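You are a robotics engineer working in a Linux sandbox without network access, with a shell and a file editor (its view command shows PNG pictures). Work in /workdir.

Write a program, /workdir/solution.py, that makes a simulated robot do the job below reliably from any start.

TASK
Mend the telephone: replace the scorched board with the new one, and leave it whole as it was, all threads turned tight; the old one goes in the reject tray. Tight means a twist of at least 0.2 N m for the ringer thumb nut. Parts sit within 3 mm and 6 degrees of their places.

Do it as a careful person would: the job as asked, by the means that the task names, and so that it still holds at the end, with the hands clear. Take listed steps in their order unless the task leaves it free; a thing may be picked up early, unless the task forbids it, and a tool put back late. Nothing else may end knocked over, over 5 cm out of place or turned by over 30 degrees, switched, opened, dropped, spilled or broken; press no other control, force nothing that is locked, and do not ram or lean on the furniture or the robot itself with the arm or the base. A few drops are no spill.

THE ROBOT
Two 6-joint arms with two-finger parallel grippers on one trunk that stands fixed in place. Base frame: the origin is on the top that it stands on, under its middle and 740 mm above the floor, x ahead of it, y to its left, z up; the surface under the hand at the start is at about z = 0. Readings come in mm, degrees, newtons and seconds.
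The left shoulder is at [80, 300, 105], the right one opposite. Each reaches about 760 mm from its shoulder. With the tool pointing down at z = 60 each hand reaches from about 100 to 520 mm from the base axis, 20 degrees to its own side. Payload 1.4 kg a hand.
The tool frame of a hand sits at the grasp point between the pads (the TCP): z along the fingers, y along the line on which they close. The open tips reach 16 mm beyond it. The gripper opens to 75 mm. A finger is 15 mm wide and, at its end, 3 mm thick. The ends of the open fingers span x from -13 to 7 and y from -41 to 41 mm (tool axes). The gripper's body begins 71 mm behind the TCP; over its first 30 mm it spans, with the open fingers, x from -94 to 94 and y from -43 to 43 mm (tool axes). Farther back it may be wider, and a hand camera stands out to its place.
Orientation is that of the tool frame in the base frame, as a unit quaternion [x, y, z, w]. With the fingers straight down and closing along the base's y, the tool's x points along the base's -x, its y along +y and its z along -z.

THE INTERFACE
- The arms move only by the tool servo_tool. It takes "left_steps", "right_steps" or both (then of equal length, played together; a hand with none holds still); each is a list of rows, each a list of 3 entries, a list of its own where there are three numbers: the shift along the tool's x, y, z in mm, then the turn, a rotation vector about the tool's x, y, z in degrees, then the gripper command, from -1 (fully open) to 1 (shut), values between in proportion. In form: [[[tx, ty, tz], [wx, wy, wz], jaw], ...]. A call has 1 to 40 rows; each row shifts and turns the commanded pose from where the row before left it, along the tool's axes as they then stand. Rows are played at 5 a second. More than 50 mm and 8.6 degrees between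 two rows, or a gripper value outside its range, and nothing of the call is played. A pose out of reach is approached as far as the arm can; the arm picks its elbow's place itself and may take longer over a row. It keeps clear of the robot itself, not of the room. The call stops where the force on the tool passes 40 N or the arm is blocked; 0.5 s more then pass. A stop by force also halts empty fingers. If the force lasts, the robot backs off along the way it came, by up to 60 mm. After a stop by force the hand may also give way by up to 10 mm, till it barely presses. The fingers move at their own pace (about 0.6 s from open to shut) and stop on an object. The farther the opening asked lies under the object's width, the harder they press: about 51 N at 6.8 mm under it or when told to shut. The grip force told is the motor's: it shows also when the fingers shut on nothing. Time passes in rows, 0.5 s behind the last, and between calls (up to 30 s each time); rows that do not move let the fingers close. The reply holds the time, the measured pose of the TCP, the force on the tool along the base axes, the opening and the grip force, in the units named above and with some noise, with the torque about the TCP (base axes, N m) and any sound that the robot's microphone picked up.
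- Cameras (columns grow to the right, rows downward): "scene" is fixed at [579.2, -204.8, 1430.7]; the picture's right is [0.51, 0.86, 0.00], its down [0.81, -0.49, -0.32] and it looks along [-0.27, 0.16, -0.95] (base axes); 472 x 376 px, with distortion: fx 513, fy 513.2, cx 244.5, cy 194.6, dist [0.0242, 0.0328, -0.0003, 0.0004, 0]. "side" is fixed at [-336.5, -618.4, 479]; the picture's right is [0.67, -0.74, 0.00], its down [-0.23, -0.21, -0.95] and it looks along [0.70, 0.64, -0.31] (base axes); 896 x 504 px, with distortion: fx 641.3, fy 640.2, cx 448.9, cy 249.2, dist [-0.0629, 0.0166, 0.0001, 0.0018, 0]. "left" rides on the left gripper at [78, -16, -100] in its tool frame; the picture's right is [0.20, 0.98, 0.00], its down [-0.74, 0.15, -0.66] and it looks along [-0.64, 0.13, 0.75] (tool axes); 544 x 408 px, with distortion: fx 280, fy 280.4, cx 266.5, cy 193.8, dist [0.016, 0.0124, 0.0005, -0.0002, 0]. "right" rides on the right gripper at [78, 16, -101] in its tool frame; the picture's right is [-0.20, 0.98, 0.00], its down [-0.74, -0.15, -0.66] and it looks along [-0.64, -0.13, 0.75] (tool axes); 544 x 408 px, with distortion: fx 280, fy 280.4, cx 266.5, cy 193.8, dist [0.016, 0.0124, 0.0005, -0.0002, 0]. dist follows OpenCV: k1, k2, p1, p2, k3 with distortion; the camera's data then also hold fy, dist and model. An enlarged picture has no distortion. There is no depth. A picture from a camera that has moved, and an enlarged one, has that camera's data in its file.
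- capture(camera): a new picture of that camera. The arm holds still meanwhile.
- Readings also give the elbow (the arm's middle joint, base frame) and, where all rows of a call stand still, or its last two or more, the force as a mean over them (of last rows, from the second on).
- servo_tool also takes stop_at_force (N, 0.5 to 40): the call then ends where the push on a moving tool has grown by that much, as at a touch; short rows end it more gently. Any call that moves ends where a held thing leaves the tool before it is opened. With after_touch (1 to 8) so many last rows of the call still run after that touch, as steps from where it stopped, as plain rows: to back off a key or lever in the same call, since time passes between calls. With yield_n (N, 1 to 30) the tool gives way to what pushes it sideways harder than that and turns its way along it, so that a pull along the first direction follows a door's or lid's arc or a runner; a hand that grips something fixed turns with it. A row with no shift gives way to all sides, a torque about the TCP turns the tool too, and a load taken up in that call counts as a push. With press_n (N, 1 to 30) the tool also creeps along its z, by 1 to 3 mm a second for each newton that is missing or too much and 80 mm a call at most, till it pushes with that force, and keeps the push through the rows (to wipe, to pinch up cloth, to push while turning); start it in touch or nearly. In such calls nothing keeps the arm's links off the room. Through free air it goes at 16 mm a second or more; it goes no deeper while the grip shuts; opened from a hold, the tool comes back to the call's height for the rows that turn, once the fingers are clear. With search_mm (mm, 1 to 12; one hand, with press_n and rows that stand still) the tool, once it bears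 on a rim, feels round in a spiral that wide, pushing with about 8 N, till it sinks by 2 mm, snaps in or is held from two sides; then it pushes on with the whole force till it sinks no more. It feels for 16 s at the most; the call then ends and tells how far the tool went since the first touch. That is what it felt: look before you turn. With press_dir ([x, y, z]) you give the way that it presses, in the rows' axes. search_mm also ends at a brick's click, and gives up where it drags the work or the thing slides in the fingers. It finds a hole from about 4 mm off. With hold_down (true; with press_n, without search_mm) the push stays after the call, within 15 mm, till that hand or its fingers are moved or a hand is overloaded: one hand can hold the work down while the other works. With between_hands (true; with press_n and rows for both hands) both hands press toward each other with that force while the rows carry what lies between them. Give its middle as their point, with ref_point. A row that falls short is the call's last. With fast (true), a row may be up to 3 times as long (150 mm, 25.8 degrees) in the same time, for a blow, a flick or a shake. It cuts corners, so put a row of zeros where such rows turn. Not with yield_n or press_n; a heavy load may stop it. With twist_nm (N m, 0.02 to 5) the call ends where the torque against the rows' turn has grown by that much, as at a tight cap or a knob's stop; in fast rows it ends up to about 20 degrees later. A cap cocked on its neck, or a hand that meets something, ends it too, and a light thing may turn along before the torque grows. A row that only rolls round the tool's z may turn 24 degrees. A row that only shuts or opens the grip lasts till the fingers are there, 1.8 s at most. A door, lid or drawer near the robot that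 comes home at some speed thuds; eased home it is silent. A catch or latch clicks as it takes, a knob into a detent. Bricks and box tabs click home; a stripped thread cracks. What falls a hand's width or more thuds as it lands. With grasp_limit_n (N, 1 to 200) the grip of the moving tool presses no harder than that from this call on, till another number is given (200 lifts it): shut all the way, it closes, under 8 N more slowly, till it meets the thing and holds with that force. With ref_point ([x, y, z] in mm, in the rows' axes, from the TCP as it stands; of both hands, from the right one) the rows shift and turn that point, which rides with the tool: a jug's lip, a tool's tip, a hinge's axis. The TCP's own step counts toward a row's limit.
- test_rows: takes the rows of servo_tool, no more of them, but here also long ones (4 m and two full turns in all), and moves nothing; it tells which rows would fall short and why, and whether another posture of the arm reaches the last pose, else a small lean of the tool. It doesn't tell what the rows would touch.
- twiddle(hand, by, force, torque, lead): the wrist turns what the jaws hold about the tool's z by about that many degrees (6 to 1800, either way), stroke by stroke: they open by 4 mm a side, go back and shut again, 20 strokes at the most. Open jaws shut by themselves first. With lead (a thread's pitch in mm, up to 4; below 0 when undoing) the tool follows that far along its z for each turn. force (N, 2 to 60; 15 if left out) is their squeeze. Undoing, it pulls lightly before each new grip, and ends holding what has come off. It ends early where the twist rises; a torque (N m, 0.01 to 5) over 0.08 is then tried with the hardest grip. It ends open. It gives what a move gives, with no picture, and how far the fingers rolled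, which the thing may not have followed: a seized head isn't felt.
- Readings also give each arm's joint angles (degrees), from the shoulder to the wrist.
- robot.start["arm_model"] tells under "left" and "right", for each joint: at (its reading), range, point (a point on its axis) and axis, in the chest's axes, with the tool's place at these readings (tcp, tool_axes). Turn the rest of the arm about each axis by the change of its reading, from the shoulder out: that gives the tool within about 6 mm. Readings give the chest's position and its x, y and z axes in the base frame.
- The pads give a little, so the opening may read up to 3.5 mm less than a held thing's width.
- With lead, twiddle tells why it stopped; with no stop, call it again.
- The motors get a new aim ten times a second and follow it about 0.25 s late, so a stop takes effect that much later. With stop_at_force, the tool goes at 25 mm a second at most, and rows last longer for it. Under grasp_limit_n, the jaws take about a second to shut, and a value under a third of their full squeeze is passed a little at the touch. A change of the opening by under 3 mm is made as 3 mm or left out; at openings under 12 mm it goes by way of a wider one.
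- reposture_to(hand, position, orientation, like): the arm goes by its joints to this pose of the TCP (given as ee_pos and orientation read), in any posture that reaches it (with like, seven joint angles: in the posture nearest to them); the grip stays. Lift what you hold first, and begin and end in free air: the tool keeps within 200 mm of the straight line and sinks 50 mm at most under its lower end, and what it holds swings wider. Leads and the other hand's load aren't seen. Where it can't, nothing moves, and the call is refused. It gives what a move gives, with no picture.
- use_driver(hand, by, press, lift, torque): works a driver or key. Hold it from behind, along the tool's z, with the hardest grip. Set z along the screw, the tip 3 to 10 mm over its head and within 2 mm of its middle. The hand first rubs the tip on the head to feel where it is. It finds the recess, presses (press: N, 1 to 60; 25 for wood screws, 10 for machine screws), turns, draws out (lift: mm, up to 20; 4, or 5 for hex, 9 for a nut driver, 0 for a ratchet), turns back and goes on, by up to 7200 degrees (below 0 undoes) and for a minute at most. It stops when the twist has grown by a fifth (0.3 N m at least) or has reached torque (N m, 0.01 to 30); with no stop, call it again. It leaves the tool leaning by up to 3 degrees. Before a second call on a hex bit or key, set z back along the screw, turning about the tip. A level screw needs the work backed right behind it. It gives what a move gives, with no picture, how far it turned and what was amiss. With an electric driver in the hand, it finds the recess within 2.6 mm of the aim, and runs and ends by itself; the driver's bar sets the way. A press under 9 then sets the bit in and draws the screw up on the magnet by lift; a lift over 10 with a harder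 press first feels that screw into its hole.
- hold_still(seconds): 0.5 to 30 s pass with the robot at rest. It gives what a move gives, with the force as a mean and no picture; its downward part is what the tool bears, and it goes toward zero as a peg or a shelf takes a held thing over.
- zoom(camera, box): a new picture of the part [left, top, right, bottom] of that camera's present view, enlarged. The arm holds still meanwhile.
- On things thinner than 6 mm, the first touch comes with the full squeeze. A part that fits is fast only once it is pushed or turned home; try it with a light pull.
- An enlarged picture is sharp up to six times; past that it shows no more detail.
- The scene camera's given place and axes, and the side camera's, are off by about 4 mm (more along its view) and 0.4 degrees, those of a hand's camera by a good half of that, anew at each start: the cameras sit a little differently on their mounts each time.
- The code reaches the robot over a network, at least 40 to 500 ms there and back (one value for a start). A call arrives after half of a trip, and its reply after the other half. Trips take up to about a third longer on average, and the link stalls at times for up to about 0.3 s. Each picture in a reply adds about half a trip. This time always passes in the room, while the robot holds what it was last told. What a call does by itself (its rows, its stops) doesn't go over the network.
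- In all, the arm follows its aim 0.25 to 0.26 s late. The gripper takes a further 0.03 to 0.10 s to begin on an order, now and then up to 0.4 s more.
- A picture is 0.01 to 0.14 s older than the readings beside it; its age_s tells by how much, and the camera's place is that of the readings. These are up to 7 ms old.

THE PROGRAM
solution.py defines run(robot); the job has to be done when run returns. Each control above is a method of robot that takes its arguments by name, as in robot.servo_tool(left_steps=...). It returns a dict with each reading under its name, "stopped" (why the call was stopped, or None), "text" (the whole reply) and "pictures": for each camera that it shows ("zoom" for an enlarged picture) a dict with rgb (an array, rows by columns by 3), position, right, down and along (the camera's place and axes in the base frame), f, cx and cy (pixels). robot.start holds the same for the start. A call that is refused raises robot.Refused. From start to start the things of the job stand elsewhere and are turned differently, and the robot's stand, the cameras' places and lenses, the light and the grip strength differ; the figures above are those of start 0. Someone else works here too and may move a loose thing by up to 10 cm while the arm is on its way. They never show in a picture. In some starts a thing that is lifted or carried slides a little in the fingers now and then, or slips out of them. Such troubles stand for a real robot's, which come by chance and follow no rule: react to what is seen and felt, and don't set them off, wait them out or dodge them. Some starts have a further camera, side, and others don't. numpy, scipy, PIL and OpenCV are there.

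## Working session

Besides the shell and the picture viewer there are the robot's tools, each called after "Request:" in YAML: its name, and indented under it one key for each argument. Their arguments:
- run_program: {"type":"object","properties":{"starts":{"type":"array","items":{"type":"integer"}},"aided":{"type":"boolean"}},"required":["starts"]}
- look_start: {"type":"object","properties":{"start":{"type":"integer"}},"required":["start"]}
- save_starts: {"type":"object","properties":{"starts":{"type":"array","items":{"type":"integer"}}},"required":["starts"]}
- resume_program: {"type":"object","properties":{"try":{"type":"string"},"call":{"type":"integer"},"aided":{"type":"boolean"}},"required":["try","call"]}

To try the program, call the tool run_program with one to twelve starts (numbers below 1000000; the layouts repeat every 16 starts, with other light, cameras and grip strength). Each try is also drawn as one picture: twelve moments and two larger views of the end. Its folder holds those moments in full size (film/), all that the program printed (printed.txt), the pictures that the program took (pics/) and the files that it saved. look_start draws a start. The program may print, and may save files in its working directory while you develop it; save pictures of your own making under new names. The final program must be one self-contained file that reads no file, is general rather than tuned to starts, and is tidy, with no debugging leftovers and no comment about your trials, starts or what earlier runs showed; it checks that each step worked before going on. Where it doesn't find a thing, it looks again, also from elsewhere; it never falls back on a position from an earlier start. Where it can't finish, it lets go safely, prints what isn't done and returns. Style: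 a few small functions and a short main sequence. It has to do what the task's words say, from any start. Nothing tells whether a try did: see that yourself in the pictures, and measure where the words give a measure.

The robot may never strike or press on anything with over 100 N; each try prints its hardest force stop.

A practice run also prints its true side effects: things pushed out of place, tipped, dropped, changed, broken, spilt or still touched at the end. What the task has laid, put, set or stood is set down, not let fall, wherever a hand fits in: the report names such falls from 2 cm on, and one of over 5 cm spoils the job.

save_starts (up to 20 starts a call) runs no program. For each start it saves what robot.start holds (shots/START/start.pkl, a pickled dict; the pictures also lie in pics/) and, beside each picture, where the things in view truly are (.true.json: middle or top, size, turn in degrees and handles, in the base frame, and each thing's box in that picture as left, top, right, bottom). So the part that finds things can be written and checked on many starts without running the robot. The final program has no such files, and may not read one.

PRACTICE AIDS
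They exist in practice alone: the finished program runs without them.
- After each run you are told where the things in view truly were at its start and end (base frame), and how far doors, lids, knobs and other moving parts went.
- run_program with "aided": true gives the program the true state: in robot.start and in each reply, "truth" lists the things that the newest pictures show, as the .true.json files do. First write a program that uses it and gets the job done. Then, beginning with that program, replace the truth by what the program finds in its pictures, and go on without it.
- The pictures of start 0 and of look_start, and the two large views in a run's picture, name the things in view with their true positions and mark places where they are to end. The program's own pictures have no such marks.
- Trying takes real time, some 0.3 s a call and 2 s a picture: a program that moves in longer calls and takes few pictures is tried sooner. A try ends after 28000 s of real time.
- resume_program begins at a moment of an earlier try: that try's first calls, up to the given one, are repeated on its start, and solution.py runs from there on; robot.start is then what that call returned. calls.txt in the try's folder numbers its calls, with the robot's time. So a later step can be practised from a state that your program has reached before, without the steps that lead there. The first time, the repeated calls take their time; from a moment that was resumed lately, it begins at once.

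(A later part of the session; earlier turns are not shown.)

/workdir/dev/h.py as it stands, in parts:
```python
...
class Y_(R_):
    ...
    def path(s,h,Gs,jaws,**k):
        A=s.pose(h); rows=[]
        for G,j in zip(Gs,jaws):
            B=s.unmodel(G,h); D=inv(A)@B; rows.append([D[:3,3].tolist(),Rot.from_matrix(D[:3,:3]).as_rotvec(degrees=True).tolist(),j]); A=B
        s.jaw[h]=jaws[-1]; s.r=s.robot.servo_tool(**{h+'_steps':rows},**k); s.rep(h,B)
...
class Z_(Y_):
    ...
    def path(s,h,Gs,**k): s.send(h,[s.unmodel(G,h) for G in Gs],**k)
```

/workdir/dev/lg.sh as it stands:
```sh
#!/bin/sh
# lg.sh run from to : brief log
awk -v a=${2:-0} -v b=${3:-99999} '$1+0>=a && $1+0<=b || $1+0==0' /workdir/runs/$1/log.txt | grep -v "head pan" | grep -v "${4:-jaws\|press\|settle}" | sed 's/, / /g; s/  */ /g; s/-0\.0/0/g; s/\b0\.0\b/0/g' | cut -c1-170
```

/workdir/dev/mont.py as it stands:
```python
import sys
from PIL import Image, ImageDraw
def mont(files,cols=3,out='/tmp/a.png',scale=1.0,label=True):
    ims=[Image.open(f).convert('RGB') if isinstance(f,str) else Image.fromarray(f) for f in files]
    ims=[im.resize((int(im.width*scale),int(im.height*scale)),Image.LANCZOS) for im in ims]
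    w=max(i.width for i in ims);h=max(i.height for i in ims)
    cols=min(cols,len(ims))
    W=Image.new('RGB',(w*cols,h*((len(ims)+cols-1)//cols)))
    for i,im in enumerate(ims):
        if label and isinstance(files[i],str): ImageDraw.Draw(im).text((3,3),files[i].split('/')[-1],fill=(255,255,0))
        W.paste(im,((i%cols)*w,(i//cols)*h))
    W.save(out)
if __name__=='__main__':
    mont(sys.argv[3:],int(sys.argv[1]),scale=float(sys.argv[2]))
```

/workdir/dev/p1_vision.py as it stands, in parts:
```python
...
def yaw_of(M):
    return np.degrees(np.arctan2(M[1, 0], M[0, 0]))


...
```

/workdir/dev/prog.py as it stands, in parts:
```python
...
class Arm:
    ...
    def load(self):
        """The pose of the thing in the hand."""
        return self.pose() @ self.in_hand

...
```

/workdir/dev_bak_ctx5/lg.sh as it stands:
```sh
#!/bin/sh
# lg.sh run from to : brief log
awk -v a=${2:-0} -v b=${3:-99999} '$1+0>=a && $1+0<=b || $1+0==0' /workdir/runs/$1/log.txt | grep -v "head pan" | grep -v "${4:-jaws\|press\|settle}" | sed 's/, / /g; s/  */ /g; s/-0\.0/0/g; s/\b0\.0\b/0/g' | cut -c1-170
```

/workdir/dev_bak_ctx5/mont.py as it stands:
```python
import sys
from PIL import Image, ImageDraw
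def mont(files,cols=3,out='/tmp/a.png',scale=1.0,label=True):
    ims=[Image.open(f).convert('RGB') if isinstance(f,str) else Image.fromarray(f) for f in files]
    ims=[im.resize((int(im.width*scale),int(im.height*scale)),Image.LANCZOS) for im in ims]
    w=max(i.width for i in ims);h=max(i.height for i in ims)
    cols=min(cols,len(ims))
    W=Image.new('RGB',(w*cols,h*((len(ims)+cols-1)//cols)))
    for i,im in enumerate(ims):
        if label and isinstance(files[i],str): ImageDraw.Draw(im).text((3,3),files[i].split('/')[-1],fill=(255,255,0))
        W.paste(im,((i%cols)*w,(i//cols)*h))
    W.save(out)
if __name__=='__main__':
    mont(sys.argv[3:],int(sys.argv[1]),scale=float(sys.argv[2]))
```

Request:
resume_program:
  try: "048_start70"
  call: 95
  aided: true

```text
start 70: the program ran to its end; ended at 286 s after 18 calls; force stops 0; side effects: tel housing is still touched; picture: runs/050_start70/film.png
truly, at the start (base frame, mm): telephone base middle [315.0, -154.0, 16.0], turned -40.0 degrees; new board middle [254.0, 299.0, 20.0], turned -87.0 degrees; telephone keypad middle [282.0, -192.0, 41.0], turned -40.0 degrees; telephone handset middle [348.0, -114.0, 95.0], turned -40.0 degrees; telephone housing middle [315.0, -154.0, 62.0], turned -40.0 degrees; reject tray top [345.0, -450.0, 4.0], turned -90.0 degrees; antistatic pad middle [254.0, 299.0, 4.0], turned -90.0 degrees; reject tray middle [345.0, -450.0, 16.0], turned -90.0 degrees; leaflet middle [618.0, -45.0, 133.0], turned -86.0 degrees; closure cover middle [365.0, -705.0, 22.0], turned 0.0 degrees
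truly, at the end (base frame, mm): telephone base middle [314.0, -154.0, 16.0], turned -40.0 degrees; new board middle [254.0, 299.0, 20.0], turned -87.0 degrees; telephone keypad middle [282.0, -192.0, 41.0], turned -40.0 degrees; telephone handset middle [248.0, 53.0, 24.0], turned 34.0 degrees; telephone housing middle [315.0, -154.0, 63.0], turned -40.0 degrees; reject tray top [345.0, -450.0, 4.0], turned -90.0 degrees; antistatic pad middle [254.0, 299.0, 4.0], turned -90.0 degrees; leaflet middle [618.0, -45.0, 133.0], turned -86.0 degrees; reject tray middle [345.0, -450.0, 16.0], turned -90.0 degrees
```

```bash
cd /workdir; cut -c1-170 runs/050_start70/log.txt | tail -12; sh dev/lg.sh 048_start81 55 100 | cut -c1-160
```

```text
 102   266   look base [0.48] [3.5, 3.5] moved [0.3, 0.1, -0.0, 0.1, 0.0, -0.0] arm [0.1, -0.0, -0.0] T[7.6, 0.7, -0.0, -0.1] 0
 105   271   settle 2 [-0.2, -0.8, 0.9, 0.2, 0.1, -0.2]
 106   274  shut 21.9  6.1
 107   274  look base [0.44] [2.1, 2.1] moved [1.0, -0.7, -0.2, 0.0, -0.0, -0.1] arm [0.0, 0.0, -0.1] T[8.6, 0.0, -0.2, -0.2] 0
 107   274  lift
 108   276   h 6 [0.5, -0.3, 3.4] [ 0.4  0.3 -1.7]  21.9
 109   278   h 12 [-0.1, -0.8, 10.1] [ 0.  -0.1 -2.6]  21.9
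 110   280   h 18 [-0.4, -0.8, 15.2] [-0.5 -0.1 -2.9]  21.9
 111   282   h 26 [-0.2, -0.6, 21.6] [-0.6 -0.8 -3.1]  21.9
 112   284   h 0 [0.6, 0.5, 0.9] [-1.3  0.4  3.4]  21.9
 113   286  STOPPED
 113   286  real 31 cpu 6 MB 135
 0 0 survey
 57 137 look base [0.52] [4.0 4.1] moved [-0.2 0.1 0 0 0 0] arm [0 0 0] T[5.8 5.4 0 0.2] 0
 57 137 lift
 61 143 held handset [0.29 0.28] slid [0 0 -0.6 -0.3 -0.1 0.2] o 33.6 T[6.6 8.8 4.5 0.4] 8
 61 143 carry
 62 146 ! stopped in row 6 (right hand): the held thing left the tool; the commanded pose is now the measured one []
 62 146 PRINT handset: the right arm was stopped: stopped in row 6 (right hand): the held thing left the tool; the commanded pose is now the measured one
 62 146 back_off
 63 147 back_off
 65 149 find_again handset
 71 160 identify handset 3 colour 0.66 edges 0.33 [354.4 -217.2 80.2 113.1 36.6] ('T' [10.4 -1.2 0.2] -67.0 37)
 71 160 plan_places handset
 71 160 spot handset 47.9 right width 34.4 goal [370.3 46.6 0] leans [10.6 45.0]
 71 160 plan_places handset
 71 160 spot handset 50.6 right width 34.4 goal [511.3 -463.7 12.0] leans [10.6 33.0]
 71 160 reach_for handset right tilt99
 71 160 train base
 72 196 sights 102 [20.1 36.0] 27
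 73 196 look handset [0.4] [] moved [-2.6 0.7 0.5 0.5 -1.0 -0.2] arm [0.6 0.4 -0.1] T[-6.3 11.4 63.9 168.4] 37
 75 198 look handset [0.31] [] moved [0.4 0.2 0.3 0.1 -0.2 0.4] arm [0.1 0.2 0] T[-6.4 11.2 64.4 168.7] 37
 77 200 look handset [0.25] [] moved [0 0 -0.4 -0.1 0 0.2] arm [0 0.1 0] T[-6.6 11.2 64.0 168.8] 37
 81 206 look handset [0.31] [] moved [2.2 1.2 0.9 2.4 0.4 -0.2] arm [-0.4 0.3 0.1] T[-7.9 9.9 66.0 169.8] 37
 81 206 lift
 85 211 held handset [0.29 0.29] slid [0 0 0.1 -0.2 -0.1 0.4] o 33.6 T[-8.0 10.0 63.4 170.0] 36
 85 211 carry
 86 215 set_down
 87 215 held handset [0.25 0.27] slid [-0.1 -0.1 -0.1 -0.3 0.3 0.7] o 33.6 T[7.5 10.1 32.0 -178.2] 15
 87 215 clutter 0
 89 220 touch_down 0.8
 91 222 withdraw handset
 93 227 find_again handset
 99 239 identify handset 3 colour 1.17 edges 0.3 [527.9 -476.5 30.8 133.3 20.9] ('T' [13.9 -5.5 6.8] -51.0 0)
```

```bash
cd /workdir/dev; head -4 ../runs/048_start81/log.txt | cut -c1-250; ls ../runs/048_start81/*.pkl | tr '\n' ' '; cat > /tmp/g.py <<'E'
import sys; sys.path.insert(0,'/workdir/dev')
from dv import *
import pickle
b,k,n=pickle.load(open('/workdir/runs/048_start81/stateT62.pkl','rb'))
print(yaw_of(b.poses['base']))
for a in b.arms:
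    if a.held: print(a.side,yaw_of(a.load()),a.load()[:3,3],a.in_hand.round(2))
E
python /tmp/g.py; grep -n "def yaw_of" -A4 p1_vision.py; grep -n "def climb" -A16 p1_vision.py; grep -n "def goals_of" -A16 p5_plan.py; python mont.py 1 0.8 ../runs/048_start81/dbg/v0071_ident.jpg
```

```text
   0     0  survey
   9    20  {'tray': [302.0, -456.9, -89.6], 'pad': [333.5, 238.6, -95.2], 'new board': [334.1, 239.6, -95.2], 'base': [270.5, -192.4, -57.8], 'leaflet': [528.7, -107.4, -88.5]} [680. 430.]
   9    20  ==== STEP 0 bring_near new board real 41 cpu 5
   9    20  plan_places new board
../runs/048_start81/moves.pkl ../runs/048_start81/state0.pkl ../runs/048_start81/state1.pkl ../runs/048_start81/state10.pkl ../runs/048_start81/state11.pkl ../runs/048_start81/state12.pkl ../runs/048_start81/state13.pkl ../runs/048_start81/state14.pkl ../runs/048_start81/state2.pkl ../runs/048_start81/state3.pkl ../runs/048_start81/state4.pkl ../runs/048_start81/state5.pkl ../runs/048_start81/state6.pkl ../runs/048_start81/state7.pkl ../runs/048_start81/state8.pkl ../runs/048_start81/state9.pkl ../runs/048_start81/stateT411.pkl ../runs/048_start81/stateT62.pkl -57.82858714431757
right -31.96653757190614 [ 344.35 -222.49  147.81] [[-1.   0.   0.  -3.8]
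 [ 0.   1.   0.  -0. ]
 [-0.   0.  -1.  43.6]
 [ 0.   0.   0.   1. ]]
95:def yaw_of(M):
96-    return np.degrees(np.arctan2(M[1, 0], M[0, 0]))
97-
98-
99-def lean_of(M):
346:def climb(rate, M, cov, steps):
347-    """The best-rated among poses drawn at random round this one, then again and again round the best of them."""
348-    chance = np.random.default_rng(0)
349-    for step in steps:
350-        draws = chance.multivariate_normal(np.zeros(6), 2.5 * cov, 1200)
351-        best = draws[np.argsort(-rate(M, M @ motion(draws), step))[:30]]
352-        M, cov = M @ motion(best[:6].mean(0)), np.cov(best.T)
353-    return M
354-
355-
356-def home_in(view, shape, M, cov, others):
357-    return climb(lambda near, poses, step: agreement(view, blurred(view, near, step), shape, near, poses, others, 400), M, cov, (14, 10, 7, 5, 3))
358-
359-
360-def backdrop(view, things, over_table):
361-    """A picture's tones less its colour cast, and the tone and depth that each pixel would have with only these things on the table."""
362-    eye, uv = view.pose[:3, 3], np.dstack(np.mgrid[:view.rgb.shape[0], :view.rgb.shape[1]][::-1])
149:def goals_of(bench, name):
150-    """The poses in which a thing may end, and the things among which it then lies."""
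151-    if name == "scorched board":
152-        return np.array([bench.poses["tray"] @ frame((0, 0, 4), yaw) for yaw in (0, 180, -12, 12, 168, 192)]), ["tray"]
153-    return alike(name, bench.seat(name)), bench.seated
154-
155-
156-def choose_grip(bench, name, goals, among=(), steepest=STEEP):
157-    """The easiest way to bring a thing to one of the goals in one grip."""
158-    best = Move(np.inf, None, None)
159-    for now, grip in usable(bench, name, steepest):
160-        if now < best.cost:
161-            cost = now + effort(bench, name, grip, goals, among)
162-            if cost.min() < best.cost:
163-                best = Move(cost.min(), grip, goals[cost.argmin()])
164-    return best
165-
```

View /tmp/a.png

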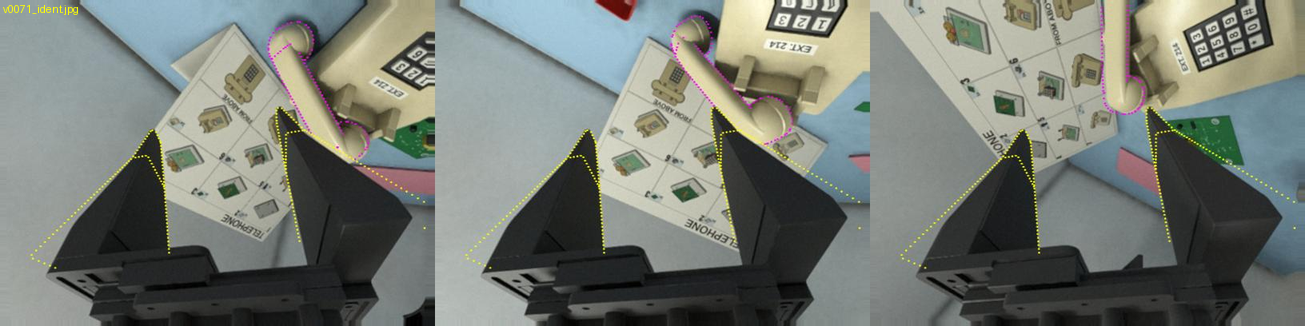

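```bash
cd /workdir/dev; cat p5_plan.py
```

```text
# ---------------------------------------------------------------- choosing grips, places and ways

PAD = np.array([-3, 0, 10])
BOARD_GRIPS = [((0, 7.8, 13), heading, 27.7 if heading % 180 else 21.5, 44) for heading in (0, 90, 180, 270)]
NUT_HEAD, NUT_WIDTH, NUT_WIDE = (0, 0, 30), 23.5, 44
NUT_GRIPS = [(NUT_HEAD, heading, NUT_WIDTH, NUT_WIDE) for heading in range(0, 360, 60)]
# Where the pads touch, the hand's heading, the thing's width there, and how wide the jaws open for it.
GRIPS = {"handset": [((0, 0, 34), heading, 34.4, 52) for heading in (0, 180)],
         "housing": [((0, 52, 72), heading, 21.3, 32) for heading in (0, 180)],
         "keypad": [((0, 0, 17), heading, 55.2, 72) for heading in (90, 270)],
         "ringer": [((x, 0, 11), heading, 41, 54) for x in (-22.4, 22.4) for heading in (0, 180)],
         "scorched board": BOARD_GRIPS, "new board": BOARD_GRIPS, "left nut": NUT_GRIPS, "right nut": NUT_GRIPS}
# Further pinches for a thing that has toppled or lies far off: the pads' frame, whose y they close along, the width and the opening.
PINCHES = {"handset": [(frame((x, 0, 9), 90), 56, 70) for x in (-79, 79)],
           "ringer": [(frame((x, 0, 11.5)) @ spin(0, 90), 23, 36) for x in (-22.4, 22.4)],
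           "keypad": [(frame((0, y, 16), 90), 55.2, 72) for y in (-22, 24)], "housing": [(frame((x, 52, 75)), 21.3, 32) for x in (-13, 13)],
           **dict.fromkeys(NUTS, [(frame((-3, 0, 17.5)) @ spin(0, 90), 35, 55), (frame((0, 0, 14)), 13.4, 34)])}
TAKEN_OFF = ("handset", "housing", "keypad", *NUTS, "ringer", "scorched board")
BULKY_FIRST = ("scorched board", "new board", "housing", "handset", "keypad", "ringer", *NUTS)
LEAST_LIFT, NEAR, STEEP, STEEPEST, ODD = {"handset": 47, "housing": 58, "keypad": 42}, 18, 30, 48, 99
Grip, Move = namedtuple("Grip", "arm hand width wide tilt"), namedtuple("Move", "cost grip goal")
Sweep = namedtuple("Sweep", "cost low high arm tilt")


def hand_at(point, heading, tilt):
    return tool(point, heading, tilt) @ frame(-PAD)


def grips(bench, name, steepest):
    """The usual ways to hold a thing, with the hand's pose in the thing's frame."""
    tilts = range(-18 if name == "keypad" else 0, 1 + (steepest if "board" in name else STEEP), 6)
    for arm, tilt, (point, heading, width, wide) in product(bench.arms, tilts, GRIPS[name]):
        between_cradles = frame((7 - 0.33 * tilt if name == "housing" else 0, 0, 0))
        yield Grip(arm, hand_at(point, heading, tilt) @ between_cradles, width, wide, tilt)


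def odd_grips(bench, name, M):
    """Ways to pinch a thing at this pose from any side, where the fingers fit round it."""
    pinches = [(frame(point, heading), width, wide) for point, heading, width, wide in GRIPS[name] if heading < 180] + PINCHES.get(name, [])
    for arm, (pads, width, wide), heading, tilt in product(bench.arms, pinches, (0, 180), range(0, 360, 9)):
        grip = Grip(arm, pads @ hand_at((0, 0, 0), heading, tilt), width, wide, ODD)
        if off_table(grip, M) and SHAPES[name].distance(put(drawn_back(grip, np.arange(0, 25, 6)), finger_points(wide))).min() > 2:
            yield grip


def drawn_back(grip, distance):
    """The hand's pose on its way into a grip: from above as the thing stands or, for an odd grip, along the fingers."""
    return grip.hand @ frame(np.multiply.outer(distance, (0, 0, -1.6) if grip.tilt == ODD else grip.hand[2, :3]))


def off_table(grip, M):
    """Whether the open hand keeps clear of the table in its grip on a thing at this pose; in letting go, the tips may touch first."""
    arm, hand = grip.arm, M @ grip.hand
    balls, tips = arm.hand_balls(grip.wide)[:-FINGER_BALLS], put(hand, finger_points(grip.wide))[:, 2].min()
    letting_go = arm.held and np.allclose(grip.hand @ arm.in_hand, np.eye(4))
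    return hand[2, 2] < -0.35 and (put(hand, balls[:, :3])[:, 2] - balls[:, 3]).min() > 4 and tips > (-6 if letting_go else 1)


def squeeze_room(bench, name, grip):
    """The least gap between the arm and the things close round this one, on the way into a grip and while the jaws shut."""
    arm, M = grip.arm, bench.poses[name]
    way_in = np.array([*M @ drawn_back(grip, np.arange(0, 25, 8)), raised(M, 40) @ grip.hand, raised(M, 58) @ grip.hand])
    fingers = np.vstack([*put(way_in, finger_points(grip.wide)), put(way_in[0], finger_points(grip.width))])
    balls = np.vstack([np.pad(fingers, ((0, 0), (0, 1))), arm.balls(arm.posture(way_in[0]))[:-FINGER_BALLS] + (0, 0, 0, 3)])
    return min((shape.distance(put(inv(N), balls[:, :3])) - balls[:, 3]).min() if gap(balls, N, shape.low, shape.high) < 9 else 9
               for shape, N in bench.shapes([name]))


def hover(arm, name, M, hand):
    """The hand's pose over its grip on a thing, or a stack of them: well up or, where reach is short, just clear and leaning outward."""
    best, point = raised(M, np.maximum(73 - M[..., 2, 3], 58)) @ hand, (M @ hand)[..., :3, 3]
    outward = frame(point, np.degrees(np.arctan2(point[..., 1] - arm.foot[1, 3], point[..., 0] - arm.foot[0, 3])))
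    for lean in (0, 2, 4, 6, 8):
        short = leeway(arm.posture(best)) < 6
        if short.any():
            leaning = outward @ spin(1, -lean) @ inv(outward) @ M
            lift = M[..., 2, 3] + LEAST_LIFT.get(name, 32) - put(leaning, SHAPES[name].hull)[..., 2].min(-1)
            best = np.where(short[..., None, None], raised(leaning, lift) @ hand, best)
    return best


def effort(bench, name, grip, poses, among=(), snug=False):
    """How awkward it is to have a thing at each of these poses, all in one attitude, and to lift it; inf where it can't be done.

    Snug is for a thing that has come to lie in a tight place: it rises straight out of it, and the arm does without its margins.
    """
    arm, cost, but = grip.arm, np.full(len(poses), np.inf), (name, "pad", *among)
    if not len(poses) or not off_table(grip, poses[0]):
        return cost
    low, near = arm.posture(poses @ grip.hand), arm.posture(poses @ drawn_back(grip, NEAR))
    clear, high = arm.posture(raised(poses, LEAST_LIFT.get(name, 32)) @ grip.hand), arm.posture(hover(arm, name, poses, grip.hand))
    can, load = leeway(np.array([low, near, high])).min(0) > 3, None if snug else (name, inv(grip.hand))
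    if can.any():
        room = np.minimum(bench.room(arm, low[can], None, but, -99), bench.room(arm, high[can], load, but, -99))
        spare, reach = leeway(np.array([low[can], clear[can]])).min(0), norm(poses[can, :2, 3] - arm.foot[:2, 3], axis=1)
        lean = 180 - lean_of(poses[0] @ grip.hand)
        cost[can] = np.clip(14 - spare, 0, 20) / 4 + np.maximum(30 - room, 0) / 10 + reach / 400 + (lean / 25) ** 2
        tight = np.maximum(6 - room, 0) / 2 if snug else (np.maximum(18 - room, 0) / 4) ** 2
        cost[can] += np.where(room > (-12 if snug else 6), tight, np.inf)
    return cost


def choose_sweep(bench, name, arm, tilt):
    """The best run of headings, in the telephone's frame, for turning a nut with this arm and tilt."""
    headings, sweeps = np.arange(0, 720, 10), [Sweep(np.inf, 0, 0, arm, tilt)]
    hands = bench.seat(name) @ spin(2, headings) @ hand_at(NUT_HEAD, 0, tilt)
    q = arm.posture(hands)
    spare = np.minimum(leeway(q), leeway(arm.posture(raised(hands, NEAR))))
    can = spare > 5
    if can.any():
        can[can] = bench.room(arm, q[can], None, (*bench.seated, name, "pad"), -99) > 8
    for run in (slice(first, first + count) for first, count in product(range(36), (19, 16, 13, 10, 7))):
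        if can[run].all():
            sway, roll = abs(np.diff(q[run, :3], axis=0)).mean(), abs(q[run, 5].mean())
            sweeps.append(Sweep(80 / len(q[run]) + 2 * sway + max(14 - spare[run].min(), 0) / 4 + roll / 100, *headings[run][[0, -1]], arm, tilt))
    return min(sweeps)


def with_turning(bench, name, ways):
    """Of these grips with their efforts, the possible ones; that of a nut comes to include the turning."""
    ways = [way for way in ways if way[0] < np.inf]
    if name in NUTS:
        turning = {way: choose_sweep(bench, name, *way).cost for way in {(grip.arm, grip.tilt) for _, grip in ways}}
        ways = [(cost + turning[grip.arm, grip.tilt], grip) for cost, grip in ways]
    return [way for way in ways if way[0] < np.inf]


def usable(bench, name, steepest):
    """The grips in which a thing can be had now, each with its effort: easy ones if there are any, else all that can be squeezed in."""
    holder = bench.holder(name)
    if holder:
        return [(0, holder.grip._replace(hand=inv(holder.in_hand)))]
    M, usual, any_way = bench.poses[name], list(grips(bench, name, steepest)), steepest > STEEP
    easy = [] if name in bench.askew else [(effort(bench, name, grip, M[None], bench.pile(name))[0], grip) for grip in usual]
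    easy = with_turning(bench, name, easy)
    if easy or name in bench.seated:
        return easy
    snug = [(effort(bench, name, grip, M[None], bench.poses, True)[0], grip) for grip in [*usual, *(odd_grips(bench, name, M) if any_way else ())]]
    snug = [(cost + (grip.tilt == ODD), grip, squeeze_room(bench, name, grip)) for cost, grip in snug if cost < np.inf]
    snug = [(cost + max(6 - room, 0), grip) for cost, grip, room in snug if room > 0.5]
    return snug if any_way else with_turning(bench, name, snug)


def alike(name, M):
    """The poses in which a thing looks the same as at this one."""
    return M @ spin(2, np.arange(0, 360, 30 if name in NUTS and lean_of(M) < 1 else 360))


def goals_of(bench, name):
    """The poses in which a thing may end, and the things among which it then lies."""
    if name == "scorched board":
        return np.array([bench.poses["tray"] @ frame((0, 0, 4), yaw) for yaw in (0, 180, -12, 12, 168, 192)]), ["tray"]
    return alike(name, bench.seat(name)), bench.seated


def choose_grip(bench, name, goals, among=(), steepest=STEEP):
    """The easiest way to bring a thing to one of the goals in one grip."""
    best = Move(np.inf, None, None)
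    for now, grip in usable(bench, name, steepest):
        if now < best.cost:
            cost = now + effort(bench, name, grip, goals, among)
            if cost.min() < best.cost:
                best = Move(cost.min(), grip, goals[cost.argmin()])
    return best


def under(layer, name, poses):
    """The values of a map of the table under a thing, with a row for each of these poses."""
    return sample(layer, (put(poses, SHAPES[name].lattice(20)) - GRID[0, 0])[..., 1::-1] / CELL)


def free_room(bench, name, poses):
    """How far a thing at each of these poses is from the nearest cell that isn't free; its rim may come over the table's front edge."""
    beyond = bench.front - GRID[..., 0]
    free = (bench.headroom > SHAPES[name].high[2]) | (beyond > 0) & (beyond < 0.28 * SHAPES[name].high[:2].min())
    for other, M in bench.poses.items():
        if other != name and other != "leaflet":
            free &= ~cells(other, M, 0)
    return under(cv2.distanceTransform(free.astype(np.uint8), cv2.DIST_L2, 5) * CELL - CELL / 2, name, poses).min(1)


def ways_to_stand(name):
    """The attitudes in which a thing can be let go on the table so that it ends upright: level, or leaning too little to topple."""
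    shape = SHAPES[name]
    limits = [0, 0] if name in NUTS else np.degrees(np.arctan2(shape.high[1::-1], shape.middle[2])) - 12
    leans = [spin(axis, side * angle) for axis in (0, 1) for angle in np.arange(12, limits[axis], 12) for side in (1, -1)]
    return [np.eye(4)] + [grounded(name, M) for M in leans]


def crampedness(bench, name, spots):
    """The mean effort of taking a thing up a hand's breadth from each of these spots, which is high near walls and the limits of reach."""
    round_about = (frame(hops(88, 7)[1:])[:, None] @ spots).reshape(-1, 4, 4)
    efforts = [effort(bench, name, grip, round_about, bench.poses, True) for grip in grips(bench, name, STEEP)]
    return np.min(efforts, 0, initial=24).reshape(6, len(spots)).mean(0)


def rate_spots(bench, name, spots, attitude, bringers):
    """Of these spots on the table, the best few for letting a thing go in this attitude, as moves.

    From there it has to be possible to bring the thing to its goal or, if it is left lying, to stand it up.
    """
    room = np.concatenate([free_room(bench, name, some @ attitude) for some in np.array_split(spots, 10)])
    roomy = np.argsort(-np.minimum(room, 9), kind="stable")[:min(700, (room > 2).sum())]
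    spots, room = spots[roomy], room[roomy]
    if not len(spots):
        return []
    cost = np.maximum(25 + 0.4 * SHAPES[name].high[2] - room, 0) / 12 + (np.maximum(26 - room, 0) / 8) ** 2
    cost += norm(spots[:, :3, 3] - bench.poses["base"][:3, 3], axis=1) / 300 + np.maximum(bench.front + 150 - spots[:, 0, 3], 0) / 40
    cost += 30 * under(bench.shunned, name, spots).mean(1)
    if lean_of(attitude) < 45:
        takers = [(effort(bench, name, grip, *goals_of(bench, name)).min(), grip) for grip in grips(bench, name, STEEP)]
        rest, takers = np.eye(4), with_turning(bench, name, takers)
    else:
        rest, takers = attitude, [(0, grip) for grip in odd_grips(bench, name, attitude) if any(off_table(grip, M) for M in ways_to_stand(name))]
    there, back = (np.reshape([first + effort(bench, name, grip, poses) for first, grip in ways if first < np.inf], (-1, len(spots)))
                   for ways, poses in ((bringers, spots @ attitude), (takers, spots @ rest)))
    cost += there.min(0, initial=np.inf) + back.min(0, initial=25 if rest is attitude else np.inf)
    few = np.argsort(cost)[:min(60, np.isfinite(cost).sum())]
    cost[few] += crampedness(bench, name, spots[few])
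    return [Move(cost[k], bringers[there[:, k].argmin()][1], spots[k] @ attitude) for k in few]


def spot_for(bench, name, attitude, bringers, whim):
    """The easiest way to let a thing go in this attitude: sought all over the table, then round the best spots found."""
    reach = np.min([norm(GRID - grip.arm.foot[:3, 3], axis=2) for _, grip in bringers], 0)
    near, moves = bench.chance.choice(GRID[(bench.headroom > 0) & (reach < 620)], 30000), []
    spots = frame(near + bench.chance.uniform(-5, 5, (30000, 3)) * (1, 1, 0), bench.chance.uniform(0, 360, 30000))
    for _ in range(2):
        moves += rate_spots(bench, name, spots, attitude, bringers)
        if not moves:
            return Move(np.inf, None, None)
        moves = sorted(moves, key=lambda move: move.cost + whim * bench.chance.random())[:12]
        spots = np.array([move.goal @ inv(attitude) for move in moves] * 100)
        spots = spots @ frame(bench.chance.normal(0, (16, 16, 0), (len(spots), 3)), bench.chance.normal(0, 8, len(spots)))
    return moves[0]


def choose_spot(bench, name, whim):
    """The easiest way to put a thing down: upright or, after a fall, as nearly so as the hand can, with the least way left to tip."""
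    bringers, best, middle = usable(bench, name, STEEPEST), Move(np.inf, None, None), SHAPES[name].middle
    ways = [((put(M, middle) - middle)[2] / 2, M) for M in ways_to_stand(name)] + [(lean_of(M) / 4, M) for M in rests(name)[1:-1]]
    for drawback, attitude in sorted(ways, key=lambda way: way[0]) if any(grip.tilt == ODD for _, grip in bringers) else ways[:1]:
        able = [(cost + drawback, grip) for cost, grip in bringers if off_table(grip, attitude)]
        if able and min(cost for cost, _ in able) + 4 < best.cost:
            best = min(best, spot_for(bench, name, attitude, able, whim), key=lambda move: move.cost)
    return best


def headroom_left(bench, name, move):
    """How tall a thing may be in each cell if this move is to stay possible."""
    headroom, arm = np.where(cells(name, move.goal, 0), 0, bench.headroom), move.grip.arm
    for M in (bench.poses.get(name, move.goal), move.goal):
        for *centre, radius in arm.balls(arm.posture(M @ move.grip.hand))[ARM_BALLS:]:
            under = norm(GRID[..., :2] - centre[:2], axis=2) < radius
            headroom[under] = np.minimum(headroom[under], centre[2] - radius - 10)
    return headroom


def needs_regrip(bench, name):
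    """Whether a thing has to be put down on the way to its goal; a nut can be started only from a true grip."""
    holder = bench.holder(name)
    if holder and (holder.grip.tilt > STEEP or name in NUTS and has_moved(inv(holder.in_hand), holder.grip.hand, 4.5, 6)):
        return True
    return name in NUTS and name in bench.askew or choose_grip(bench, name, *goals_of(bench, name)).cost > (12 if "board" in name else 99)


def draft(bench, names, whim):
    """A place on the table for each of these things that needs one, or None. A board needs one if no single grip will do."""
    then, places = copy(bench), {}
    for name in sorted(names, key=BULKY_FIRST.index):
        gone = set(names[:names.index(name)])
        then.poses = {**{n: M for n, M in bench.poses.items() if n not in gone}, **{n: M for n, M in places.items() if n in gone}}
        then.seated = bench.seated - gone
        if "board" not in name or bench.holder(name) or needs_regrip(then, name):
            move = choose_spot(then, name, whim)
            if not move.grip:
                return None
            if name != "new board":
                then.headroom = headroom_left(then, name, move)
            places[name], then.poses[name], then.seated = move.goal, move.goal, then.seated - {name}
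        if "board" in name and not bench.holder(name):
            then.headroom = headroom_left(then, name, choose_grip(then, name, *goals_of(then, name)))
    return places


def plan_places(bench, first):
    """Share out the table among this thing and those that have yet to be taken off the telephone."""
    names = [first] + [name for name in TAKEN_OFF if name != first and {name, "scorched board"} <= bench.seated]
    for whim in (0, 2, 4, 6, 8, 10):
        places = draft(bench, names, whim)
        if places is not None:
            bench.places = places
            return
    raise Trouble("there is no room on the table")


def shun(bench, name, M):
    """Have the table shared out anew, without this place if that can be helped."""
    bench.places, bench.shunned = {}, bench.shunned + cells(name, M, 0)


def way_aside(bench, name):
    """The move that takes a thing to its place on the table, or to a roomier one close by; failing that, the places are shared out anew."""
    for anew in (name in bench.askew, True):
        if anew:
            plan_places(bench, name)
        if name in bench.places:
            nearby = frame(hops(4, 37)) @ bench.places[name]
            room = np.minimum(free_room(bench, name, nearby), 16)
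            move = choose_grip(bench, name, alike(name, nearby[room.argmax()]), steepest=STEEPEST)
            if move.grip and room.max() > (2 if anew else 6):
                return move
    raise Trouble(f"there is no place for the {name}")


def find_way(bench, arm, goal, margin=25):
    """Postures that lead to the goal clear of everything: straight there, or by others tried from both ends, or with a smaller margin."""
    start, load = arm.goal, arm.cargo()
    ends = np.array([start, goal])
    at_ends = bench.room(arm, ends, load)

    def clear(a, b):
        q = finely([a, b], 3)
        needed = np.minimum(margin, (at_ends - 3 + 0.6 * abs(q[:, None, :4] - ends[:, :4]).max(2)).min(1))
        return (bench.room(arm, q, load) > needed).all()

    def extended(ways, via):
        nearest = sorted(ways[1:], key=lambda way: norm(way[-1] - via))[:2]
        return next((way + [via] for way in ways[:1] + nearest if clear(way[-1], via)), None)

    if clear(start, goal):
        return [goal]
    vias = start + bench.chance.uniform(-0.1, 1.1, (1500, 6)) * (goal - start)
    vias[:, 1:4] += bench.chance.uniform(0, 1, (1500, 1)) * (HOME - vias)[:, 1:4]
    vias = np.vstack([bench.chance.normal(vias, 12), bench.chance.normal(ends.repeat(200, 0), 8)])
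    vias = vias[leeway(vias) > 3]
    vias = vias[bench.room(arm, vias, load) > margin + 3]
    trees = [[start]], [[goal]]
    for via in vias[np.argsort(norm(vias[:, None] - ends, axis=2).sum(1))]:
        out, back = (extended(ways, via) for ways in trees)
        if out and back:
            return out[1:] + back[-2::-1]
        for ways, way in zip(trees, (out, back)):
            ways += [way] if way else []
    if margin < 9:
        raise Trouble(f"there is no clear way for the {arm.side} arm")
    return find_way(bench, arm, goal, margin - 6)


def go_home(bench, arm):
    if abs(arm.q - arm.home).max() > 3:
        arm.follow(find_way(bench, arm, arm.home))


def travel(bench, arm, goal):
    """Bring an arm to a posture, the other one having made room."""
    go_home(bench, bench.arms[arm is bench.arms[0]])
    if leeway(goal) < 0:
        raise Trouble("the place is out of reach")
    arm.follow(find_way(bench, arm, goal), 25 if arm.held else 35)


def viewpoints(bench, arm, name, near, far):
    """Postures, well clear of everything, in which the hand's camera has a thing in view beyond the fingers."""
    point = put(bench.poses[name], SHAPES[name].middle)
    q = bench.chance.uniform((-40, -35, 40, 30, -25, -100), (40, 50, 140, 84, 25, 100), (40000, 6))
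    q[:, 0] += np.degrees(np.arctan2(*(point - arm.foot[:3, 3])[1::-1]))
    hands = arm.pose(q)
    x, y, depth = put(inv(hands @ arm.mount), point).T
    framed = (abs(x) < 0.45 * depth) & (abs(y + 0.32 * depth) < 0.2 * depth) & (depth > near) & (depth < far)
    q = q[framed & (hands[:, 2, 2] < -0.75) & (leeway(q) > 3)]
    q = q[:400][bench.room(arm, q[:400], arm.cargo()) > 40]
    eyes, others = (arm.pose(q) @ arm.mount)[:, :3, 3], bench.shapes((*bench.pile(name), "tray", "pad"))
    hidden = np.any([shape.cast(put(inv(M), point), put(inv(M), eyes)).min(1) < 1 for shape, M in others], 0)
    return q if hidden.all() else q[~hidden]
```

```bash
cd /workdir/dev; cat p4_bench.py; cat ed.py
```

```text
# ---------------------------------------------------------------- what is where

CELL = 10
GRID = np.stack(np.meshgrid(np.arange(-300, 900, CELL), np.arange(-1100, 1200, CELL), 0, indexing="ij"), -1)[:, :, 0].astype(float)
ALL_ROUND = np.arange(0, 360, 12)
HOME, FOLDED = np.array([0, -32, 105, 80, 0, 0]), np.array([0, -10, 100, 80, 0, 0])
WHOLE_PHONE = {"base": np.eye(4), **{name: frame(seat) for name, seat in SEATS.items() if name != "new board"}}
LOW_THINGS = 45


class Bench:
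    """The robot and what it knows: the poses of the things not in a hand, and where the table is bare.

    A thing is seated if it sits in the telephone, a stray if it has to be searched for, and askew if it may not lie flat.
    """

    def __init__(self, robot):
        self.robot, self.arms = robot, [Arm(robot, side) for side in ("left", "right")]
        self.poses, self.seated, self.strays, self.askew = {}, set(WHOLE_PHONE), set(), set()
        self.headroom, self.front, self.walls = None, None, None
        self.places, self.shunned = {}, np.zeros(GRID.shape[:2])
        self.chance = np.random.default_rng(0)

    def root(self, name):
        return "base" if name in self.seated else name

    def footing(self, name):
        """The level frame on the table under the pile that a thing lies in; for a thing that is askew, its own frame."""
        return self.poses[name] if name in self.askew else level(self.poses[self.root(name)], 0)

    def pile(self, name):
        """The things that lie in one pile with this one, as poses on its footing."""
        return {n: inv(self.footing(name)) @ M for n, M in self.poses.items() if self.root(n) == self.root(name)}

    def shift(self, name, footing):
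        footing = footing if name in self.askew else level(footing, 0)
        self.poses.update({n: footing @ offset for n, offset in self.pile(name).items()})

    def holder(self, name):
        return next((arm for arm in self.arms if arm.held == name), None)

    def seat(self, name):
        return self.poses["base"] @ frame(SEATS[name])

    def over_table(self, points):
        return (points[..., 0] > self.front) & (points[..., :2] < self.walls).all(-1)

    def shapes(self, but=()):
        return [(SHAPES[name], M) for name, M in self.poses.items() if name not in but]

    def overview(self):
        """A new picture of the scene camera, with the robot and what it holds masked out."""
        view = View(self.robot.capture(camera="scene")["pictures"]["scene"])
        view.cover(lathe([(55, 0), (55, 60)]), 5)
        for arm in self.arms:
            view.cover(put(arm.foot, lathe([(50, 0), (55, 200)])), 5)
            view.cover(put(arm.foot, box(80, 200, 0, 3)), 5)
            for *centre, radius in arm.balls(arm.q):
                view.cover(centre + lathe([(1, 0)], sides=4), radius + 14)
            if arm.held:
                view.cover(put(arm.load(), SHAPES[arm.held].points), 15)
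        return view

    def obstacles(self, arm, but):
        """Boxes (pose, low corner, high corner) that this arm has to keep clear of, the other arm being at home."""
        other = self.arms[arm is self.arms[0]]
        along = other.foot @ spin(2, other.home[0])
        balls = other.balls(other.home)
        P, r = put(inv(along), balls[:, :3]), balls[:, 3:]
        return [(M, SHAPES[name].low, SHAPES[name].high) for name, M in self.poses.items() if name not in (*but, "leaflet")] + [
            (self.poses["leaflet"] @ SHEET, (-222, -15, 0), (222, 120, 310)), (np.eye(4), (-250, -55, 0), (55, 55, 800)),
            (np.eye(4), (-250, -150, 0), (15, 150, 160)),
            (frame((self.walls[0], 0, 0)), (0, -2000, 0), (500, 2000, 2000)), (frame((0, self.walls[1], 0)), (-2000, 0, 0), (2000, 500, 2000)),
            (along, (P - r).min(0), (P + r).max(0)), (other.foot, (-55, -55, 0), (55, 55, 300))]

    def room(self, arm, q, load=None, but=(), floor=LOW_THINGS):
        """The least gap between the arm, with its load (name, pose in hand), and all else, for each of a stack of postures."""
        balls = arm.balls(q)
        if load:
            shape = SHAPES[load[0]]
            points = put(arm.pose(q) @ load[1], shape.hull)
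            balls = np.concatenate([balls, np.pad(points, ((0, 0), (0, 0), (0, 1)))], 1)
        own = gap(balls[:, ARM_BALLS:], arm.foot, (-56, -56, 0), (56, 56, 220))
        return np.min([gap(balls, *thing) for thing in self.obstacles(arm, but)] + [own, (balls[..., 2] - balls[..., 3]).min(1) - floor], axis=0)


def gap(balls, M, low, high):
    P = put(inv(M), balls[..., :3])
    beyond = np.maximum(low - P, P - high)
    return (norm(np.maximum(beyond, 0), axis=-1) + np.minimum(beyond.max(-1), 0) - balls[..., 3]).min(-1)


def cells(name, M, margin):
    """The cells of the grid under and round a thing."""
    P = put(inv(M), GRID)[..., :2]
    return ((P > SHAPES[name].low[:2] - margin) & (P < SHAPES[name].high[:2] + margin)).all(2)


def bare_cells(view):
    """The cells of the grid that a scene picture shows to be bare table."""
    uv = view.pixels(GRID)
    shown, tones = view.shows(uv), sample(cv2.GaussianBlur(tone(view.rgb), (0, 0), 0.6), uv)
    near = tones[shown & (abs(GRID[..., :2] - (200, 0)) < (200, 500)).all(2)]
    usual = np.median(near[near[:, 2] < np.median(near[:, 2])], axis=0)
    bare = shown & (norm((tones - usual) * (0.25, 1, 1), axis=2) < 0.12)
    return cv2.morphologyEx(bare.astype(np.uint8), cv2.MORPH_OPEN, np.ones((3, 3))) > 0


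def search(view, shape, centres, radius, others):
    """Look for a thing round each of these poses, from coarse to fine. Gives the best score and pose."""
    step = min(20, 0.3 * (shape.high - shape.low)[:2].min())
    found = sorted((scan(view, shape, M, radius, ALL_ROUND, step, others, 300) for M in centres), key=lambda match: -match[0])
    found = [scan(view, shape, M, 2 * step, ALL_ROUND, step / 2, others, 500) for _, M in found[:3]]
    return scan(view, shape, max(found, key=lambda match: match[0])[1], step, np.arange(-9, 10, 3), step / 5, others, 800)


def look_round_arms(bench):
    """One scene picture, pieced together from several with the arms in different postures."""
    view = bench.overview()
    for arm in bench.arms:
        arm.home = HOME + (arm.q[0], 0, 0, 0, 0, 0)
        arm.follow([arm.q - (0, 12, 0, 0, 0, 0), arm.home])
    for swing in (35, 0):
        for arm in bench.arms:
            folded = FOLDED + (arm.home[0], 0, 0, 0, 0, 0)
            arm.follow([folded, folded - (swing * arm.sign, 0, 0, 0, 0, 0) if swing else arm.home])
        later = bench.overview()
        view.rgb, view.clear = np.where(later.clear[..., None], later.rgb, view.rgb), view.clear | later.clear
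    return view


def open_table(bench, whole, unexplained, bare):
    """The bare cells, with the hidden ones among them that aren't near anything unknown."""
    def near(mask, distance):
        return cv2.distanceTransform((~mask).astype(np.uint8), cv2.DIST_L2, 5) * CELL < distance

    uv, by_leaflet = whole.pixels(GRID), put(inv(bench.poses["leaflet"]), GRID)
    on_table = ((GRID >= GRID[bare].min(0)) & (GRID <= GRID[bare].max(0))).all(2) & (sample(whole.lit, uv, cv2.INTER_NEAREST) > 0)
    strange = cv2.morphologyEx((unexplained.shows(uv) & ~bare).astype(np.uint8), cv2.MORPH_OPEN, np.ones((3, 3))) > 0
    taken = [norm(GRID, axis=2) < 60, (abs(by_leaflet[..., 0]) < 215) & (by_leaflet[..., 1] > -96)]
    taken += [(abs(GRID - arm.foot[:3, 3])[..., :2] < (45, 105)).all(2) for arm in bench.arms]
    return (bare | (on_table & near(bare, 150) & ~near(strange, 60))) & ~np.any(taken, axis=0)


def find_leaflet(bench, whole, view):
    """The leaflet stands behind the telephone, often half hidden: take the place where both its colour and its edges fit best."""
    shape, others, middle = SHAPES["leaflet"], bench.shapes(), (bench.walls[0] - 160, bench.poses["base"][1, 3], 0)
    guesses = [scan(view, shape, frame((0, y, 0)) @ frame(middle, -90), 150, [turn], 12, others, 300)
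               for y, turn in product((-200, 0, 200), range(-20, 21, 5))]
    matches = [fit(whole, shape, M, spread((40, 40, 0.1), (0.01, 0.01, 5)), others, reaches=(16, 10, 6, 3))
               for _, M in sorted(guesses, key=lambda guess: -guess[0])[:14]]
    return level(max(matches, key=lambda match: match[2] * scan(view, shape, match[0], 0, [0], 2, others)[0])[0], 0)


def survey(bench):
    """Find the things, the bare table and the walls at its far edges."""
    reach = np.vstack([arm.balls(arm.q) for arm in bench.arms])
    whole = look_round_arms(bench)
    bare, view = bare_cells(whole), copy(whole)
    low, high = GRID[bare].min(0), GRID[bare].max(0)
    bench.front, bench.walls = low[0], np.maximum(high[:2], (reach[:, :2] + reach[:, 3:]).max(0) + 25)
    view.clear = view.clear & view.region(rect(*(high - low)[:2], 0, *(high + low)[:2] / 2), 0)
    tiles = [frame((x, y, 0)) for x in (130, 400) for y in np.arange(-540, 1000, 270)]
    for pile in ({"tray": np.eye(4)}, {"pad": np.eye(4), "new board": frame((0, 0, 8))}, WHOLE_PHONE):
        shape = joined(pile)
        M = search(view, shape, tiles, 200, bench.shapes())[1]
        M = level(fit(whole, shape, M, spread((15, 15, 0.1), (0.01, 0.01, 6)), bench.shapes(), reaches=(10, 6, 3))[0], 0)
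        bench.poses.update({name: M @ offset for name, offset in pile.items()})
        view.cover(put(M, shape.points), 15)
    board = fit(whole, SHAPES["new board"], bench.poses["new board"], spread((5, 5, 0.1), (0.01, 0.01, 4)), reaches=(4, 3))[0]
    bench.poses.update({"new board": level(board, 8), "leaflet": find_leaflet(bench, whole, view)})
    view.cover(put(bench.poses["leaflet"], SHAPES["leaflet"].points), 15)
    bench.headroom = np.where(open_table(bench, whole, view, bare), 999, 0)


"""tiny editing helpers"""
import glob,re
def _find(t):
    fs=[f for f in sorted(glob.glob('/workdir/dev/p[0-9]_*.py')) if t in open(f).read()]
    assert len(fs)==1 and open(fs[0]).read().count(t)==1,(t,fs)
    return fs[0]
def rep(a,b):
    f=_find(a); s=open(f).read(); open(f,'w').write(s.replace(a,b))
def redef(new,name=None):
    """replace a function or method (by name of the first def in new, or name)"""
    new=new.strip('\n'); ind=re.match(r' *',new).group() if new else ''
    name=name or re.search(r'def (\w+)',new).group(1)
    if name.startswith('.'): ind,name='    ',name[1:]
    head='\n'+ind+f'def {name}('; f=_find(head); s=open(f).read(); a=s.index(head)+1
    m=re.search(r'\n\n+(?= {0,%d}\S)'%len(ind),s[a:]); b=a+m.start() if m else len(s.rstrip('\n'))
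    if not new: b=a+m.end() if m else len(s)
    open(f,'w').write(s[:a]+new+s[b:])
```

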